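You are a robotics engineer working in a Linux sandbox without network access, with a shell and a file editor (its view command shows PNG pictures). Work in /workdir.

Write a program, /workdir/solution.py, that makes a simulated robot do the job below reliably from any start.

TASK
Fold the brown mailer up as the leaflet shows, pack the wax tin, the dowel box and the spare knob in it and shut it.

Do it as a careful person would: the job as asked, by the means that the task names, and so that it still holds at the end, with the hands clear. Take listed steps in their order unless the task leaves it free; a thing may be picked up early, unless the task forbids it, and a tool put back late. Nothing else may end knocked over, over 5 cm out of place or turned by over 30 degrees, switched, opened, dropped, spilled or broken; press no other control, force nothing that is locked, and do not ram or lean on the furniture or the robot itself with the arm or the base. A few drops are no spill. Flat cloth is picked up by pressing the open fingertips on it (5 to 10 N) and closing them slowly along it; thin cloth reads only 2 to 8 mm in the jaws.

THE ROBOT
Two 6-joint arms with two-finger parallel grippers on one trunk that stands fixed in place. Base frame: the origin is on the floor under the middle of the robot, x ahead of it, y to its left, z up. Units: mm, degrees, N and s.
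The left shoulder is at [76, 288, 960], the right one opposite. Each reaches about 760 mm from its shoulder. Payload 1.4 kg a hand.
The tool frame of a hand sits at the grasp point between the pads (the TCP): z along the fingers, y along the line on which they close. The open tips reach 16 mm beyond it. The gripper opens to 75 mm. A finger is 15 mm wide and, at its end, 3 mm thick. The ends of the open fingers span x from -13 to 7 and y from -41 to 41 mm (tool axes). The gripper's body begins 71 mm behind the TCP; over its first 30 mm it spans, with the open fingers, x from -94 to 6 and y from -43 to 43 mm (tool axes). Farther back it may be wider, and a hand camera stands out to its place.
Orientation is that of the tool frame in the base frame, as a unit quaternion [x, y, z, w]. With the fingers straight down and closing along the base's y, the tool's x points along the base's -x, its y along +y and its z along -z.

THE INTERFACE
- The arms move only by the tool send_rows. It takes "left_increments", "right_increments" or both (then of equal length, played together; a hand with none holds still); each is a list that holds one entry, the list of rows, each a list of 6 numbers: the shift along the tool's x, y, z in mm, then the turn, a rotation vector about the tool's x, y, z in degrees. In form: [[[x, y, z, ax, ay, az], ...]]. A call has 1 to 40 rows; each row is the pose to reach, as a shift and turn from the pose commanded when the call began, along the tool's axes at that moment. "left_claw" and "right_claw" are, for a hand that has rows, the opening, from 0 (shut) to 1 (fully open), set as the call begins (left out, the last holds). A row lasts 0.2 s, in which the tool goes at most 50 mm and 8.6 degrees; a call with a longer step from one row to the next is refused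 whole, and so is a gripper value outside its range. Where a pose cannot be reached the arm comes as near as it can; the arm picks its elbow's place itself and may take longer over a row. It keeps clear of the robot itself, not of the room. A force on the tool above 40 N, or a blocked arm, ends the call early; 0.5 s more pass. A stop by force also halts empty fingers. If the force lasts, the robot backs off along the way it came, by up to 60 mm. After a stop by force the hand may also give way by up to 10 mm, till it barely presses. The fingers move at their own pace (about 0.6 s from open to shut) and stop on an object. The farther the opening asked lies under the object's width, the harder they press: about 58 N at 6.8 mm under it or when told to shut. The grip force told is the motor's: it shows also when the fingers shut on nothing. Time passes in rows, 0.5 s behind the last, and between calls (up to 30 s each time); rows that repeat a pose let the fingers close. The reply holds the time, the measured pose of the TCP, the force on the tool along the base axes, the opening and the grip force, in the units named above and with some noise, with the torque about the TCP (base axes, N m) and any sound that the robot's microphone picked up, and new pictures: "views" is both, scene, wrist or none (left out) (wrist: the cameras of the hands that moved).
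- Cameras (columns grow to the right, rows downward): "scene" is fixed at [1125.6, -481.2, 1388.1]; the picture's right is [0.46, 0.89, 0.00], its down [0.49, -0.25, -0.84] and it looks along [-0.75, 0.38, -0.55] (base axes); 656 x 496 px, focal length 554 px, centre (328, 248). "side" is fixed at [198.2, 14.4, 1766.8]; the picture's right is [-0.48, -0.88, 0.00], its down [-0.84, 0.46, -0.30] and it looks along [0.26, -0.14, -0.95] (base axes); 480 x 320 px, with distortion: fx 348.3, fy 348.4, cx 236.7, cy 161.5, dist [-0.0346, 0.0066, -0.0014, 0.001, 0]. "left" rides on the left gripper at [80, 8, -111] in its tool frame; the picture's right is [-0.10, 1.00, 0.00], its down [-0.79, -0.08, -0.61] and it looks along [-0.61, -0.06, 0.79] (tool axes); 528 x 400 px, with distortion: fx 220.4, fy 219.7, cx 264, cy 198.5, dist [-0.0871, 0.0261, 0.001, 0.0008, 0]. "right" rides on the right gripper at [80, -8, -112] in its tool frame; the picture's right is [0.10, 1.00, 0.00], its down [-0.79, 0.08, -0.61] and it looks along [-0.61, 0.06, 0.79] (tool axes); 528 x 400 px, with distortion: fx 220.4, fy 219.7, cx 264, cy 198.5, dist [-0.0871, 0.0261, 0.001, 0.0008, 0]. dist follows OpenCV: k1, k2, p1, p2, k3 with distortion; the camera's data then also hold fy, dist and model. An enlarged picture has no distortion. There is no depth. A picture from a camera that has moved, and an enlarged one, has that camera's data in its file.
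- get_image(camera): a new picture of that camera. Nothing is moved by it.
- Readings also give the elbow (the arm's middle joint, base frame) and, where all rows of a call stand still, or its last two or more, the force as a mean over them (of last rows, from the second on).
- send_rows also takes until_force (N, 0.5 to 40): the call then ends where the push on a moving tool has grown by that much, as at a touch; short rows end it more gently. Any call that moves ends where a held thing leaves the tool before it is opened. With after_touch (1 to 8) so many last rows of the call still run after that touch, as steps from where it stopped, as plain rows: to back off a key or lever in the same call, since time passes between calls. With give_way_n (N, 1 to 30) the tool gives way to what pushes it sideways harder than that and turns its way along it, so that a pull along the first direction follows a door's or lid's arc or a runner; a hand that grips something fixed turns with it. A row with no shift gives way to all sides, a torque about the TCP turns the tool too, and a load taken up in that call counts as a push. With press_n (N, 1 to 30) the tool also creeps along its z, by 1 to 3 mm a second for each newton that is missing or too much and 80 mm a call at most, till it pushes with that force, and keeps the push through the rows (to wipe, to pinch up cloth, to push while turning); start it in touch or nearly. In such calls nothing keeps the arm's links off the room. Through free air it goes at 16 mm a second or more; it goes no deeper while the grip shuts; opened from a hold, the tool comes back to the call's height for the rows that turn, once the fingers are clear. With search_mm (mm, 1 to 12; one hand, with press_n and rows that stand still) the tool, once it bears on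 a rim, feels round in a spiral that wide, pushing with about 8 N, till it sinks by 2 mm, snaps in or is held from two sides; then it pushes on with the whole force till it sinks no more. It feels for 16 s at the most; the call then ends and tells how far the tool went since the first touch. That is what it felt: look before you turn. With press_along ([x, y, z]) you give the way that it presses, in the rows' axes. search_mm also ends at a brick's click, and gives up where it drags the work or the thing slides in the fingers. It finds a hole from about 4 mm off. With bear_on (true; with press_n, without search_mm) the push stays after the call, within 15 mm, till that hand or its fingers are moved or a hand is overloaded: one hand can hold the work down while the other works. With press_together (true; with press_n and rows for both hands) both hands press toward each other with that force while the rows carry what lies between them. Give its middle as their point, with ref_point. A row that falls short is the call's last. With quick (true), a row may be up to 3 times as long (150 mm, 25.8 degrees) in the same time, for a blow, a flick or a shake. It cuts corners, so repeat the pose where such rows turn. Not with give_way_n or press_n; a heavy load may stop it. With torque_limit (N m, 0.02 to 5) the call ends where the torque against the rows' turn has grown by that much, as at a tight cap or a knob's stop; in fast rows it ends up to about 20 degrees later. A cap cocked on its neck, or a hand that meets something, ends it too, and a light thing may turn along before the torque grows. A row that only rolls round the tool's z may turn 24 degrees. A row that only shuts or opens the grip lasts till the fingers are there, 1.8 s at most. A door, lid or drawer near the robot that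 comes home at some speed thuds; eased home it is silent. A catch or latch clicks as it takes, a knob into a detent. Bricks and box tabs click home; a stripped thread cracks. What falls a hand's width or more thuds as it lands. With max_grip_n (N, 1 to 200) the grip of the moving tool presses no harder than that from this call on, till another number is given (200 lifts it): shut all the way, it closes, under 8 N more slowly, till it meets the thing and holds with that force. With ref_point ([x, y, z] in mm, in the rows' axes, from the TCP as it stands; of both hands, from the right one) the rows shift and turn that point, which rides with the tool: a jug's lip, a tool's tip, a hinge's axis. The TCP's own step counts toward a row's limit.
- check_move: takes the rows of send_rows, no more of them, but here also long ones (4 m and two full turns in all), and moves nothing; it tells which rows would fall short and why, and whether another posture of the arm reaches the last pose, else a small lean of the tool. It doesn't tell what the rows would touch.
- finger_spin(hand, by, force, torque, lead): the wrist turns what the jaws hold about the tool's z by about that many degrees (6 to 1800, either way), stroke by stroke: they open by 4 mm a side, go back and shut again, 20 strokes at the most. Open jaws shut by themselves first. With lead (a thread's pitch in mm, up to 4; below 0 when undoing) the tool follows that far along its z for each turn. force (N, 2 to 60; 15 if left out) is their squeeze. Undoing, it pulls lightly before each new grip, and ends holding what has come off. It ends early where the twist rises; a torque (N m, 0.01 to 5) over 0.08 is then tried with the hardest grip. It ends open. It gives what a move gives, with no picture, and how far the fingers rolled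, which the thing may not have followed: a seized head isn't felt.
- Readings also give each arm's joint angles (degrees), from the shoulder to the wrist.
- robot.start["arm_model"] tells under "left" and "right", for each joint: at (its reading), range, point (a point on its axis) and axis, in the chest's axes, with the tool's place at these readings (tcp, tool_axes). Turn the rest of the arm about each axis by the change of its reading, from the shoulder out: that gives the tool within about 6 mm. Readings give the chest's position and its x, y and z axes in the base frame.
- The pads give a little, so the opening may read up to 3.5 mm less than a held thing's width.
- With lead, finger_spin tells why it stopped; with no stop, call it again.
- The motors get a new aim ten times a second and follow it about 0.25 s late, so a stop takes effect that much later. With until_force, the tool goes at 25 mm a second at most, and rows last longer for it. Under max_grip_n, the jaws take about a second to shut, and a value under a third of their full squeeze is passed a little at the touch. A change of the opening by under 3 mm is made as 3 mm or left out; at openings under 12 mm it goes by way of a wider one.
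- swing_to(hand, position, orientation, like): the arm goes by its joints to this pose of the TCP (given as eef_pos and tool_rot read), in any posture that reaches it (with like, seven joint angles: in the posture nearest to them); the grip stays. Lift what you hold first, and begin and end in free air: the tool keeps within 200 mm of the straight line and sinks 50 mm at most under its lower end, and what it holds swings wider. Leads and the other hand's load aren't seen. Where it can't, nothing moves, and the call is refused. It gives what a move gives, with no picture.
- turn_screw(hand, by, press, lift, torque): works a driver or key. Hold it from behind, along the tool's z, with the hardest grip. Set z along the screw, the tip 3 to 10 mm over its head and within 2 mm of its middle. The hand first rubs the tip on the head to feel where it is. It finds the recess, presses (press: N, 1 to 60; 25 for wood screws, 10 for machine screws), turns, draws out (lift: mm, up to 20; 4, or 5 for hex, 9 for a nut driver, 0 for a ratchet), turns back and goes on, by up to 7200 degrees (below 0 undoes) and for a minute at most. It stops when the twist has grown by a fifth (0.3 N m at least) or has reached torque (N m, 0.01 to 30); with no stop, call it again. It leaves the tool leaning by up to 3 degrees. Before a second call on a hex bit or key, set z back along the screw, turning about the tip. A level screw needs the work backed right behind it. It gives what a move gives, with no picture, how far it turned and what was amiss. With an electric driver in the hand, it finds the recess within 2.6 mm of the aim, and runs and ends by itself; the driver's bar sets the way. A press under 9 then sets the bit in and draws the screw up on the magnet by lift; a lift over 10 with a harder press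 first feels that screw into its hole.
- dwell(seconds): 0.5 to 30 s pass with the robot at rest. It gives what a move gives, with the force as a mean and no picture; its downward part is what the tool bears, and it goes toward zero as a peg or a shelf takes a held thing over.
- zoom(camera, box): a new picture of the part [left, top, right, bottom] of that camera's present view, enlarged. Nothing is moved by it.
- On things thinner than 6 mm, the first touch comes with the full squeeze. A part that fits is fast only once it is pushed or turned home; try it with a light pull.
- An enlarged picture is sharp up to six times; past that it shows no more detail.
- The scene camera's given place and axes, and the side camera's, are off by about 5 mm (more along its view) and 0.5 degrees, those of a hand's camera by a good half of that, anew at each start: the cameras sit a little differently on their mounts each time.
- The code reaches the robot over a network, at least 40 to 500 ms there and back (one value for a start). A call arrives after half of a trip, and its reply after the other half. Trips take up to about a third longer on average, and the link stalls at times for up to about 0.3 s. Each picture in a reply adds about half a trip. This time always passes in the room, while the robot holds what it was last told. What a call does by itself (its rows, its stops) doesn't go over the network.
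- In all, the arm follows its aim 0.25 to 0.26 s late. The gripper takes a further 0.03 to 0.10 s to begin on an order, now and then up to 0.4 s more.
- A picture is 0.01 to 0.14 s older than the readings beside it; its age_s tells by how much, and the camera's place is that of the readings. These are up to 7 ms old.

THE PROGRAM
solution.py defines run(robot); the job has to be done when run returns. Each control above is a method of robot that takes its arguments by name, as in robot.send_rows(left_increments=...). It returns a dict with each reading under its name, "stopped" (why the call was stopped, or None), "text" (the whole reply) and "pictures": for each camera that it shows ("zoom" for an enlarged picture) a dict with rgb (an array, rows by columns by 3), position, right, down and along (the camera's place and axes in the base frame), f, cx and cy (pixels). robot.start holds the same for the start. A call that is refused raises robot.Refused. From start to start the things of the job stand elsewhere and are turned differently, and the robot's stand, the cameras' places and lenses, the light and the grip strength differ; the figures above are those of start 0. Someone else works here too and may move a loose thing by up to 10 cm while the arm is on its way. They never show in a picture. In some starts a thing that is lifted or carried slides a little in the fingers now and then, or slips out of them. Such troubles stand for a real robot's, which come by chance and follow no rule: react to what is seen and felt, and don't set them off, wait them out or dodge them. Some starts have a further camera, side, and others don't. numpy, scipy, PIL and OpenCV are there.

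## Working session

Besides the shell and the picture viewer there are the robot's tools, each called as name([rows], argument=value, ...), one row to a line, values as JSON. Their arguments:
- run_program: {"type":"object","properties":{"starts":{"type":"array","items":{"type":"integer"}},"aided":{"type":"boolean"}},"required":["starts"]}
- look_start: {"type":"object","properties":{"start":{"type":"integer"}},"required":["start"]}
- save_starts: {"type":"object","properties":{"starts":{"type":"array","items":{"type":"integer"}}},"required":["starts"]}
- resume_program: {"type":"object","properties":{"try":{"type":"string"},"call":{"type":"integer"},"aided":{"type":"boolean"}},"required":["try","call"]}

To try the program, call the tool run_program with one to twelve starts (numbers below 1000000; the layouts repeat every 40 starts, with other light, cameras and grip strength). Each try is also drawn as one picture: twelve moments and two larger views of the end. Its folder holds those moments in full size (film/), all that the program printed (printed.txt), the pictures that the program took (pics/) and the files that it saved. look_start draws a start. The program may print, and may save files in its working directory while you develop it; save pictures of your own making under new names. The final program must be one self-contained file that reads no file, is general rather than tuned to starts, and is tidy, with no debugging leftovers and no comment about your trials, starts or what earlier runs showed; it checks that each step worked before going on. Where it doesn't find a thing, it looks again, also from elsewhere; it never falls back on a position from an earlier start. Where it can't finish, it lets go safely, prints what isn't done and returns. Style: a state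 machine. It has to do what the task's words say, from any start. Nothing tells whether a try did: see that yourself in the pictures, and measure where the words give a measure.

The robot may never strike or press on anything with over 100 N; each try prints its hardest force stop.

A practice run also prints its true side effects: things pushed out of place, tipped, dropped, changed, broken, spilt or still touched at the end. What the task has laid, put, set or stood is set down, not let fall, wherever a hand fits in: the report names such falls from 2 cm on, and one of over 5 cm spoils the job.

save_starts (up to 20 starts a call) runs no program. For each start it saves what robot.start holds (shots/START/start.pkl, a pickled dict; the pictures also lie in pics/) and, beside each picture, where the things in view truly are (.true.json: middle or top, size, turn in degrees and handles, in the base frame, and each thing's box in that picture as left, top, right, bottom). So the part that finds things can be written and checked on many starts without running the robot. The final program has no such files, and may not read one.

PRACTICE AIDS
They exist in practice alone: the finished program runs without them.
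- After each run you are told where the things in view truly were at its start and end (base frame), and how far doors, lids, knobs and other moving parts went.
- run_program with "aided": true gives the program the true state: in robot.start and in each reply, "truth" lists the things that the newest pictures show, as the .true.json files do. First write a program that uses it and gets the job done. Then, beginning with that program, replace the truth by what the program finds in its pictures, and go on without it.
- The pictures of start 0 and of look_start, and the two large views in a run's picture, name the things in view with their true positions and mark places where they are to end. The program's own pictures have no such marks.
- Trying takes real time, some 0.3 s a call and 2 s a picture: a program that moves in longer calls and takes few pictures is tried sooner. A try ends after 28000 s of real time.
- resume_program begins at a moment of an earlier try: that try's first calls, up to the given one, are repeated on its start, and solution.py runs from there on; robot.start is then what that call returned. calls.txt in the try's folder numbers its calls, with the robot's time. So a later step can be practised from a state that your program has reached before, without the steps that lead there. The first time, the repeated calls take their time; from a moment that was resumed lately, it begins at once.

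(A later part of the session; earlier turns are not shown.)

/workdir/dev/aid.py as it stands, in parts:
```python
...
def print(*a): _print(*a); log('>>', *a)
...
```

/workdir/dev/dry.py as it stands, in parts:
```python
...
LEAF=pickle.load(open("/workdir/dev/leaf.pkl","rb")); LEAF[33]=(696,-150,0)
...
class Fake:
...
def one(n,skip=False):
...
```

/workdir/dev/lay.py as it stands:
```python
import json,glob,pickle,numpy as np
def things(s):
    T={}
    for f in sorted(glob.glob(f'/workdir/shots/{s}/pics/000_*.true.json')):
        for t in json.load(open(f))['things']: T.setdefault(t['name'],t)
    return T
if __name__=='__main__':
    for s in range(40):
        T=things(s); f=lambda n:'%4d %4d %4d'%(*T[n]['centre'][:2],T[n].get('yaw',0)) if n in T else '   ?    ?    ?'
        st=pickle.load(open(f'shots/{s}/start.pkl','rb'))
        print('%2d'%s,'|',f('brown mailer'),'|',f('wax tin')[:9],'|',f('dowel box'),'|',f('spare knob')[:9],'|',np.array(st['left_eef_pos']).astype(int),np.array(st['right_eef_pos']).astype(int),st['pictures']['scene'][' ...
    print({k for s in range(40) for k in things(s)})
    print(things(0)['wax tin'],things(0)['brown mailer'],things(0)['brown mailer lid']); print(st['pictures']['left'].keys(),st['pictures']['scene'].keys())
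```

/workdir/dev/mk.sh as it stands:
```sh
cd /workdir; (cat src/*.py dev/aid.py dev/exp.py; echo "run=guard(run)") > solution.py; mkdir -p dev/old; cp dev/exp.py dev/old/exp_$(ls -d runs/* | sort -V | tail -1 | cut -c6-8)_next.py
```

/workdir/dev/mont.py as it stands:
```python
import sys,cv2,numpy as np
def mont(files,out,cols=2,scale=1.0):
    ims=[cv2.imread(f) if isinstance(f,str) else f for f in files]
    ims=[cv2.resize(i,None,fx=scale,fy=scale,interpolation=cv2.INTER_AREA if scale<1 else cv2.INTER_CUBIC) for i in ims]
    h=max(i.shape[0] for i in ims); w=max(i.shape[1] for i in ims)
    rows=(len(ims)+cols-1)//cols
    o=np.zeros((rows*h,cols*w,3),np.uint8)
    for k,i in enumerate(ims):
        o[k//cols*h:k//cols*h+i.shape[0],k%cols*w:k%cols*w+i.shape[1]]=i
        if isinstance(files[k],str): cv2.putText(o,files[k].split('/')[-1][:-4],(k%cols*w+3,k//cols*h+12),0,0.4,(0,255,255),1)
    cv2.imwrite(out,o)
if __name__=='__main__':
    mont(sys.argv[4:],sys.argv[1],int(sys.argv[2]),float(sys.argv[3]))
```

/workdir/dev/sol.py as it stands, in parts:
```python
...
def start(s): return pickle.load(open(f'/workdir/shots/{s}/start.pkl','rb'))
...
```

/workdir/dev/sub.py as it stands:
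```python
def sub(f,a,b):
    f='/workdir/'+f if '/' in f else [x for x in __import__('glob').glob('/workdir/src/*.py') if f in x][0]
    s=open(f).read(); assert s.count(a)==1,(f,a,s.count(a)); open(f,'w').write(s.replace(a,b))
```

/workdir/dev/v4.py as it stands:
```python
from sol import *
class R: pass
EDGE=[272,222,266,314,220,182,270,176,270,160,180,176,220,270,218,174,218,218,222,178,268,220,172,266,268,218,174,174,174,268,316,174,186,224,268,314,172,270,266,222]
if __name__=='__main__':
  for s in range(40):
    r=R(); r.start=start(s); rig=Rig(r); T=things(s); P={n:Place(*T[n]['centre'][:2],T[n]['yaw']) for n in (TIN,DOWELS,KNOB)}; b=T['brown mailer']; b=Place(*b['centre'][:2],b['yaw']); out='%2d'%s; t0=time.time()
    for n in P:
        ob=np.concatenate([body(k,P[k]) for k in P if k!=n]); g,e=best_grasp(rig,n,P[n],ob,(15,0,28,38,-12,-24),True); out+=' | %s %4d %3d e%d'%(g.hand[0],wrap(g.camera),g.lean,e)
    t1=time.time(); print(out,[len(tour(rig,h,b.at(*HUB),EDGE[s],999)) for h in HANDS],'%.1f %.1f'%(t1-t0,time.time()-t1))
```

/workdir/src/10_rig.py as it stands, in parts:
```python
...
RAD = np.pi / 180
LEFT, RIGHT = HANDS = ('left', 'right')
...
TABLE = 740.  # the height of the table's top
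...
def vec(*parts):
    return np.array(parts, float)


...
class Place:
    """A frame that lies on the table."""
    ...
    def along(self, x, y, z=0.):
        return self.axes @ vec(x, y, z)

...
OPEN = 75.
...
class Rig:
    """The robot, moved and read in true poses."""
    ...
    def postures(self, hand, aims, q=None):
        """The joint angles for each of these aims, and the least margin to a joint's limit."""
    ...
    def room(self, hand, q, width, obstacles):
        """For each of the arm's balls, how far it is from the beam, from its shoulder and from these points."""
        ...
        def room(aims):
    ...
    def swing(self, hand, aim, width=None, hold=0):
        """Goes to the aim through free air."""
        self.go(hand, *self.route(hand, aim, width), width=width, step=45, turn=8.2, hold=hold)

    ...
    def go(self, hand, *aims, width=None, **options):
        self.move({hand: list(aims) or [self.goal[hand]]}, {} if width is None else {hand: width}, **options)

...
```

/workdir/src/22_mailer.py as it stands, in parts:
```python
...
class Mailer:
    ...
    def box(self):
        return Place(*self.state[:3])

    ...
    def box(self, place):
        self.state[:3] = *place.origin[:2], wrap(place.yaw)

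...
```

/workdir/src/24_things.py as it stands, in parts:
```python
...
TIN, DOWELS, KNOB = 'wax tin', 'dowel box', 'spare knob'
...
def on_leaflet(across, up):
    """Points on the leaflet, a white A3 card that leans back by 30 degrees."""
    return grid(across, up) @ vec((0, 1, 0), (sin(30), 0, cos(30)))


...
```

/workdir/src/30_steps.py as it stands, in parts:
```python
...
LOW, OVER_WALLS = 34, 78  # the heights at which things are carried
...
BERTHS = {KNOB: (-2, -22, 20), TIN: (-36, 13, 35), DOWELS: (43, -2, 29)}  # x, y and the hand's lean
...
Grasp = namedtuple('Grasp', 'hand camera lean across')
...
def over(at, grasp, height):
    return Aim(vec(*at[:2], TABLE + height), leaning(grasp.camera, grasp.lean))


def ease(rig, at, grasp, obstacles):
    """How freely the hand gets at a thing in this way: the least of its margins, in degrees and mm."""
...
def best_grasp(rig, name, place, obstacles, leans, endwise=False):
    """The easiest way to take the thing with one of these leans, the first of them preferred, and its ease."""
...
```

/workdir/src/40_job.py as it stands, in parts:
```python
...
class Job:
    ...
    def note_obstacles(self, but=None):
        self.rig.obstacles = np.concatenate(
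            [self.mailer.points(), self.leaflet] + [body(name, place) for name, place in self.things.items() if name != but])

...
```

```bash
cd /workdir/dev && cat > t9.py <<'E'
from dry import *
import sol
_bg=sol.best_grasp
def bg(rig,name,place,obs,leans,endwise=False):
    r=_bg(rig,name,place,obs,leans,endwise); print(name,place.origin,leans,r); return r
sol.best_grasp=bg
T=things(17); print({k:(v['centre'],v['yaw']) for k,v in T.items() if k in list(BERTHS)+['brown mailer']})
rb,j,out=one(17,'skip'); print(out[:3])
g=[(Grasp(RIGHT,-c,l,34)) for c in range(45,230,15) for l in (22,10,0,30,38,-12,-24)]
at=vec(*T[KNOB]['centre'][:2],TABLE); j.note_obstacles(but=KNOB)
for x in sorted(g,key=lambda g:-ease(j.rig,at,g,j.rig.obstacles))[:8]:
    ps,m=j.rig.postures(RIGHT,[over(at,x,6),over(at,x,78)]); print(x,round(m,1),[ (j.rig.room(RIGHT,q,75,j.rig.obstacles).min().round(),j.rig.room(RIGHT,q,75,j.rig.obstacles).argmin()) for q in ps],ps[0]/RAD)
E
timeout 500 python t9.py | cut -c1-260 | head -40
```

```text
{'brown mailer': ([332.0, -41.0, 741.0], -94.0), 'wax tin': ([504.0, 306.0, 750.0], -3.0), 'dowel box': ([365.0, -312.0, 750.0], -3.0), 'spare knob': ([690.0, -139.0, 751.0], -43.0)}
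spare knob [ 690. -139.  740.] (22, 10, 0, 30, 38, -12, -24) (Grasp(hand='right', camera=-165, lean=38, across=34), np.float64(-111.98869495575107))
wax tin [504. 306. 740.] (22, 10, 0, 30, 38, -12, -24) (Grasp(hand='left', camera=150, lean=22, across=52), 25)
dowel box [ 365. -312.  740.] (22, 10, 0, 30, 38, -12, -24) (Grasp(hand='right', camera=267.0, lean=22, across=60), 25)
dowel box [ 430. -430.  740.] [29] (Grasp(hand='right', camera=np.float64(-135.0), lean=29, across=38), 25)
dowel box [ 430. -430.  740.] [29] (Grasp(hand='right', camera=np.float64(-150.0), lean=29, across=38), 25)
dowel box [ 430. -430.  740.] [29] (Grasp(hand='right', camera=np.float64(-165.0), lean=29, across=38), 25)
dowel box [ 430. -430.  740.] [29] (Grasp(hand='right', camera=np.float64(-180.0), lean=29, across=38), 25)
dowel box [ 430. -430.  740.] [29] (Grasp(hand='right', camera=np.float64(-195.0), lean=29, across=38), 25)
dowel box [ 430. -430.  740.] [29] (Grasp(hand='right', camera=np.float64(-210.0), lean=29, across=38), 25)
dowel box [ 430. -430.  740.] [29] (Grasp(hand='right', camera=np.float64(-225.0), lean=29, across=38), 25)
dowel box [ 430. -430.  740.] [29] (Grasp(hand='right', camera=np.float64(-240.0), lean=29, across=38), 25)
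dowel box [ 430. -430.  740.] [29] (Grasp(hand='right', camera=np.float64(-255.0), lean=29, across=38), 25)
dowel box [ 430. -430.  740.] [29] (Grasp(hand='right', camera=np.float64(-270.0), lean=29, across=38), 25)
dowel box [ 430. -430.  740.] [29] (Grasp(hand='right', camera=np.float64(-285.0), lean=29, across=38), np.float64(22.245674496567606))
dowel box [ 430. -430.  740.] [29] (Grasp(hand='right', camera=np.float64(-480.0), lean=29, across=38), 25)
dowel box [ 430. -430.  740.] [29] (Grasp(hand='right', camera=np.float64(-495.0), lean=29, across=38), 25)
spare knob [ 690. -139.  740.] (22, 10, 0, 30, 38, -12, -24) (Grasp(hand='right', camera=-165, lean=38, across=34), np.float64(-111.98869495575107))
wax tin [430. 445. 740.] [35] (Grasp(hand='left', camera=150, lean=35, across=52), 25)
dowel box [ 430. -430.  740.] [29] (Grasp(hand='right', camera=np.float64(-210.0), lean=29, across=38), 25)
spare knob [ 690. -139.  740.] (22, 10, 0, 30, 38, -12, -24) (Grasp(hand='right', camera=-165, lean=38, across=34), np.float64(-111.98869495575107))
wax tin [430. 445. 740.] [35] (Grasp(hand='left', camera=150, lean=35, across=52), 25)
dowel box [ 430. -430.  740.] [29] (Grasp(hand='right', camera=np.float64(-210.0), lean=29, across=38), 25)
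spare knob [ 690. -139.  740.] (22, 10, 0, 30, 38, -12, -24) (Grasp(hand='right', camera=-165, lean=38, across=34), np.float64(-111.98869495575107))
wax tin [430. 445. 740.] [35] (Grasp(hand='left', camera=150, lean=35, across=52), 25)
dowel box [ 430. -430.  740.] [29] (Grasp(hand='right', camera=np.float64(-210.0), lean=29, across=38), 25)
['In "clear": no hand gets at the spare knob.', 'In "clear": no hand gets at the spare knob.', 'In "clear": no hand gets at the spare knob.']
Grasp(hand='right', camera=-165, lean=38, across=34) -12.0 [(np.float64(13.0), np.int64(1)), (np.float64(35.0), np.int64(0))] [13.4 81.  35.3 28.3 91.6  2. ]
Grasp(hand='right', camera=-45, lean=22, across=34) -99.0 [(np.float64(-0.0), np.int64(3)), (np.float64(54.0), np.int64(0))] [  11.6   79.3   32.7   82.3   73.9 -122.2]
Grasp(hand='right', camera=-45, lean=10, across=34) -99.0 [(np.float64(-0.0), np.int64(3)), (np.float64(57.0), np.int64(0))] [  14.5   79.    32.7   75.5   83.5 -117.7]
Grasp(hand='right', camera=-45, lean=0, across=34) -99.0 [(np.float64(16.0), np.int64(3)), (np.float64(62.0), np.int64(3))] [  17.    79.1   33.2   69.9   92.2 -114.8]
Grasp(hand='right', camera=-45, lean=30, across=34) -99.0 [(np.float64(0.0), np.int64(3)), (np.float64(53.0), np.int64(0))] [   9.8   79.9   32.7   87.2   68.1 -125.8]
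Grasp(hand='right', camera=-45, lean=38, across=34) -99.0 [(np.float64(3.0), np.int64(3)), (np.float64(54.0), np.int64(0))] [   8.2   80.8   32.7   92.4   62.8 -129.9]
Grasp(hand='right', camera=-45, lean=-12, across=34) -99.0 [(np.float64(18.0), np.int64(0)), (np.float64(68.0), np.int64(0))] [  20.1   79.1   35.8   62.3  103.1 -112.3]
Grasp(hand='right', camera=-45, lean=-24, across=34) -99.0 [(np.float64(15.0), np.int64(1)), (np.float64(67.0), np.int64(4))] [  22.9   79.8   38.6   54.5  114.4 -110.8]
```

```bash
cd /workdir/dev && cat > t9.py <<'E'
from dry import *
rows=[]
for n in range(40):
    T=things(n); rb=Fake(n,None); rig=Rig(rb)
    for k in BERTHS:
        x,y=T[k]['centre'][:2]; rows.append((round(np.hypot(x-60,abs(y)-300)),n,k,x,y,T[k]['yaw']))
for r in sorted(rows)[::-1][:14]:
    n=r[1]; rb=Fake(n,None); rig=Rig(rb); lf=Place(*LEAF[n]); leaf=lf.origin+on_leaflet(np.linspace(-215,215,19),np.linspace(0,300,13))@lf.axes.T
    p=Place(r[3],r[4],r[5] if r[2]==DOWELS else 0); g,e=best_grasp(rig,r[2],p,leaf,(22,10,0,30,38,-12,-24),True)
    ps,m=rig.postures(g.hand,[over(p.origin,g,h) for h in (6,30,78)]); print(r,LEAF[n],g[1:],round(e),[round(q[2]/RAD) for q in ps])
E
timeout 500 python t9.py | cut -c1-260
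```

```text
(650, 17, 'spare knob', 690.0, -139.0, -43.0) (np.float64(666.0), np.float64(134.0), np.float64(1.5)) (-165, 38, 34) -107 [35, 34, 23]
(639, 6, 'wax tin', 675.0, 125.0, 85.0) (np.float64(708.0), np.float64(-128.0), np.float64(-11.5)) (165, 38, 52) 9 [46, 44, 39]
(630, 29, 'spare knob', 684.0, -214.0, -50.0) (np.float64(765.0), np.float64(90.0), np.float64(-1.5)) (-165, 38, 34) 16 [52, 51, 46]
(613, 30, 'dowel box', 673.0, -289.0, 166.0) (np.float64(789.0), np.float64(-68.0), np.float64(10.0)) (166.0, 38, 38) 25 [60, 59, 56]
(583, 35, 'dowel box', 640.0, -363.0, 53.0) (np.float64(759.0), np.float64(-120.0), np.float64(1.5)) (143.0, 38, 60) 25 [68, 68, 64]
(567, 20, 'spare knob', 620.0, -213.0, -7.0) (np.float64(735.0), np.float64(-30.0), np.float64(-1.5)) (-150, 30, 34) 25 [66, 65, 60]
(564, 39, 'spare knob', 607.0, -163.0, -167.0) (np.float64(693.0), np.float64(22.0), np.float64(-3.5)) (-150, 30, 34) 25 [69, 67, 63]
(558, 6, 'dowel box', 615.0, -239.0, -83.0) (np.float64(708.0), np.float64(-128.0), np.float64(-11.5)) (187.0, 30, 60) 25 [73, 72, 68]
(550, 14, 'spare knob', 610.0, -313.0, -134.0) (np.float64(684.0), np.float64(-166.0), np.float64(-8.5)) (-150, 30, 34) 25 [70, 69, 65]
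(541, 0, 'wax tin', 598.0, 244.0, -177.0) (np.float64(735.0), np.float64(-90.0), np.float64(-6.5)) (150, 22, 52) 25 [61, 60, 55]
(539, 24, 'spare knob', 595.0, -367.0, -118.0) (np.float64(729.0), np.float64(98.0), np.float64(-8.0)) (-165, 22, 34) 25 [63, 61, 56]
(538, 34, 'spare knob', 563.0, -109.0, -18.0) (np.float64(744.0), np.float64(84.0), np.float64(5.0)) (-150, 22, 34) 25 [65, 64, 59]
(528, 18, 'wax tin', 588.0, 287.0, 1.0) (np.float64(705.0), np.float64(-82.0), np.float64(-3.5)) (150, 22, 52) 25 [67, 66, 61]
(525, 25, 'spare knob', 583.0, -252.0, 123.0) (np.float64(678.0), np.float64(-90.0), np.float64(-1.5)) (-150, 22, 34) 25 [69, 68, 63]
```

```bash
cd /workdir/dev && python - <<'E'
from sub import sub
sub('30_',"""def ease(rig, at, grasp, obstacles):
""","""def before(at, grasp):
    \"\"\"From where the hand comes down on a thing.\"\"\"
    aim = over(at, grasp, LOW)
    return aim._replace(at=aim.at - 55 * aim.axes[:, 2])


def ease(rig, at, grasp, obstacles):
""")
sub('30_',"[over(at, grasp, 6), over(at, grasp, OVER_WALLS)])","[over(at, grasp, 6), over(at, grasp, LOW), before(at, grasp)])")
sub('40_',"rig.swing(grasp.hand, over(place.origin, grasp, OVER_WALLS), OPEN)","rig.swing(grasp.hand, before(place.origin, grasp), OPEN)")
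sub('40_',"(22, 10, 0, 30, 38, -12, -24)","(22, 10, 0, 30, 38, 45, -12, -24)")
sub('30_',"""    before = way[0]._replace(at=way[0].at + box.along(0, -26))
    rig.swing(hand, before._replace(at=before.at + 70 * Z), 0)
    rig.go(hand, before, *way)
""","""    start = way[0]._replace(at=way[0].at + box.along(0, -26))
    rig.swing(hand, start._replace(at=start.at + 70 * Z), 0)
    rig.go(hand, start, *way)
""")
sub('22_',"""    before, peak, after = contrast[:, :-2], contrast[:, 1:-1], contrast[:, 2:]""","""    inner, peak, outer = contrast[:, :-2], contrast[:, 1:-1], contrast[:, 2:]""")
sub('22_',"((peak >= before) & (peak >= after))","((peak >= inner) & (peak >= outer))")
sub('22_',".5 * (before - after)[best] / np.minimum((before - 2 * peak + after)[best], -1e-6)",".5 * (inner - outer)[best] / np.minimum((inner - 2 * peak + outer)[best], -1e-6)")
E
sed -i 's/(22,10,0,30,38,-12,-24)/(22,10,0,30,38,45,-12,-24)/; s/\[:14\]/[:5]/' t9.py; timeout 500 python t9.py | cut -c1-260; sh mk.sh
```

```text
(650, 17, 'spare knob', 690.0, -139.0, -43.0) (np.float64(666.0), np.float64(134.0), np.float64(1.5)) (-150, 45, 34) 15 [53, 53, 50]
(639, 6, 'wax tin', 675.0, 125.0, 85.0) (np.float64(708.0), np.float64(-128.0), np.float64(-11.5)) (150, 45, 52) 15 [61, 60, 57]
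(630, 29, 'spare knob', 684.0, -214.0, -50.0) (np.float64(765.0), np.float64(90.0), np.float64(-1.5)) (-165, 38, 34) 21 [52, 51, 46]
(613, 30, 'dowel box', 673.0, -289.0, 166.0) (np.float64(789.0), np.float64(-68.0), np.float64(10.0)) (166.0, 38, 38) 25 [60, 59, 56]
(583, 35, 'dowel box', 640.0, -363.0, 53.0) (np.float64(759.0), np.float64(-120.0), np.float64(1.5)) (143.0, 38, 60) 25 [68, 68, 64]
```

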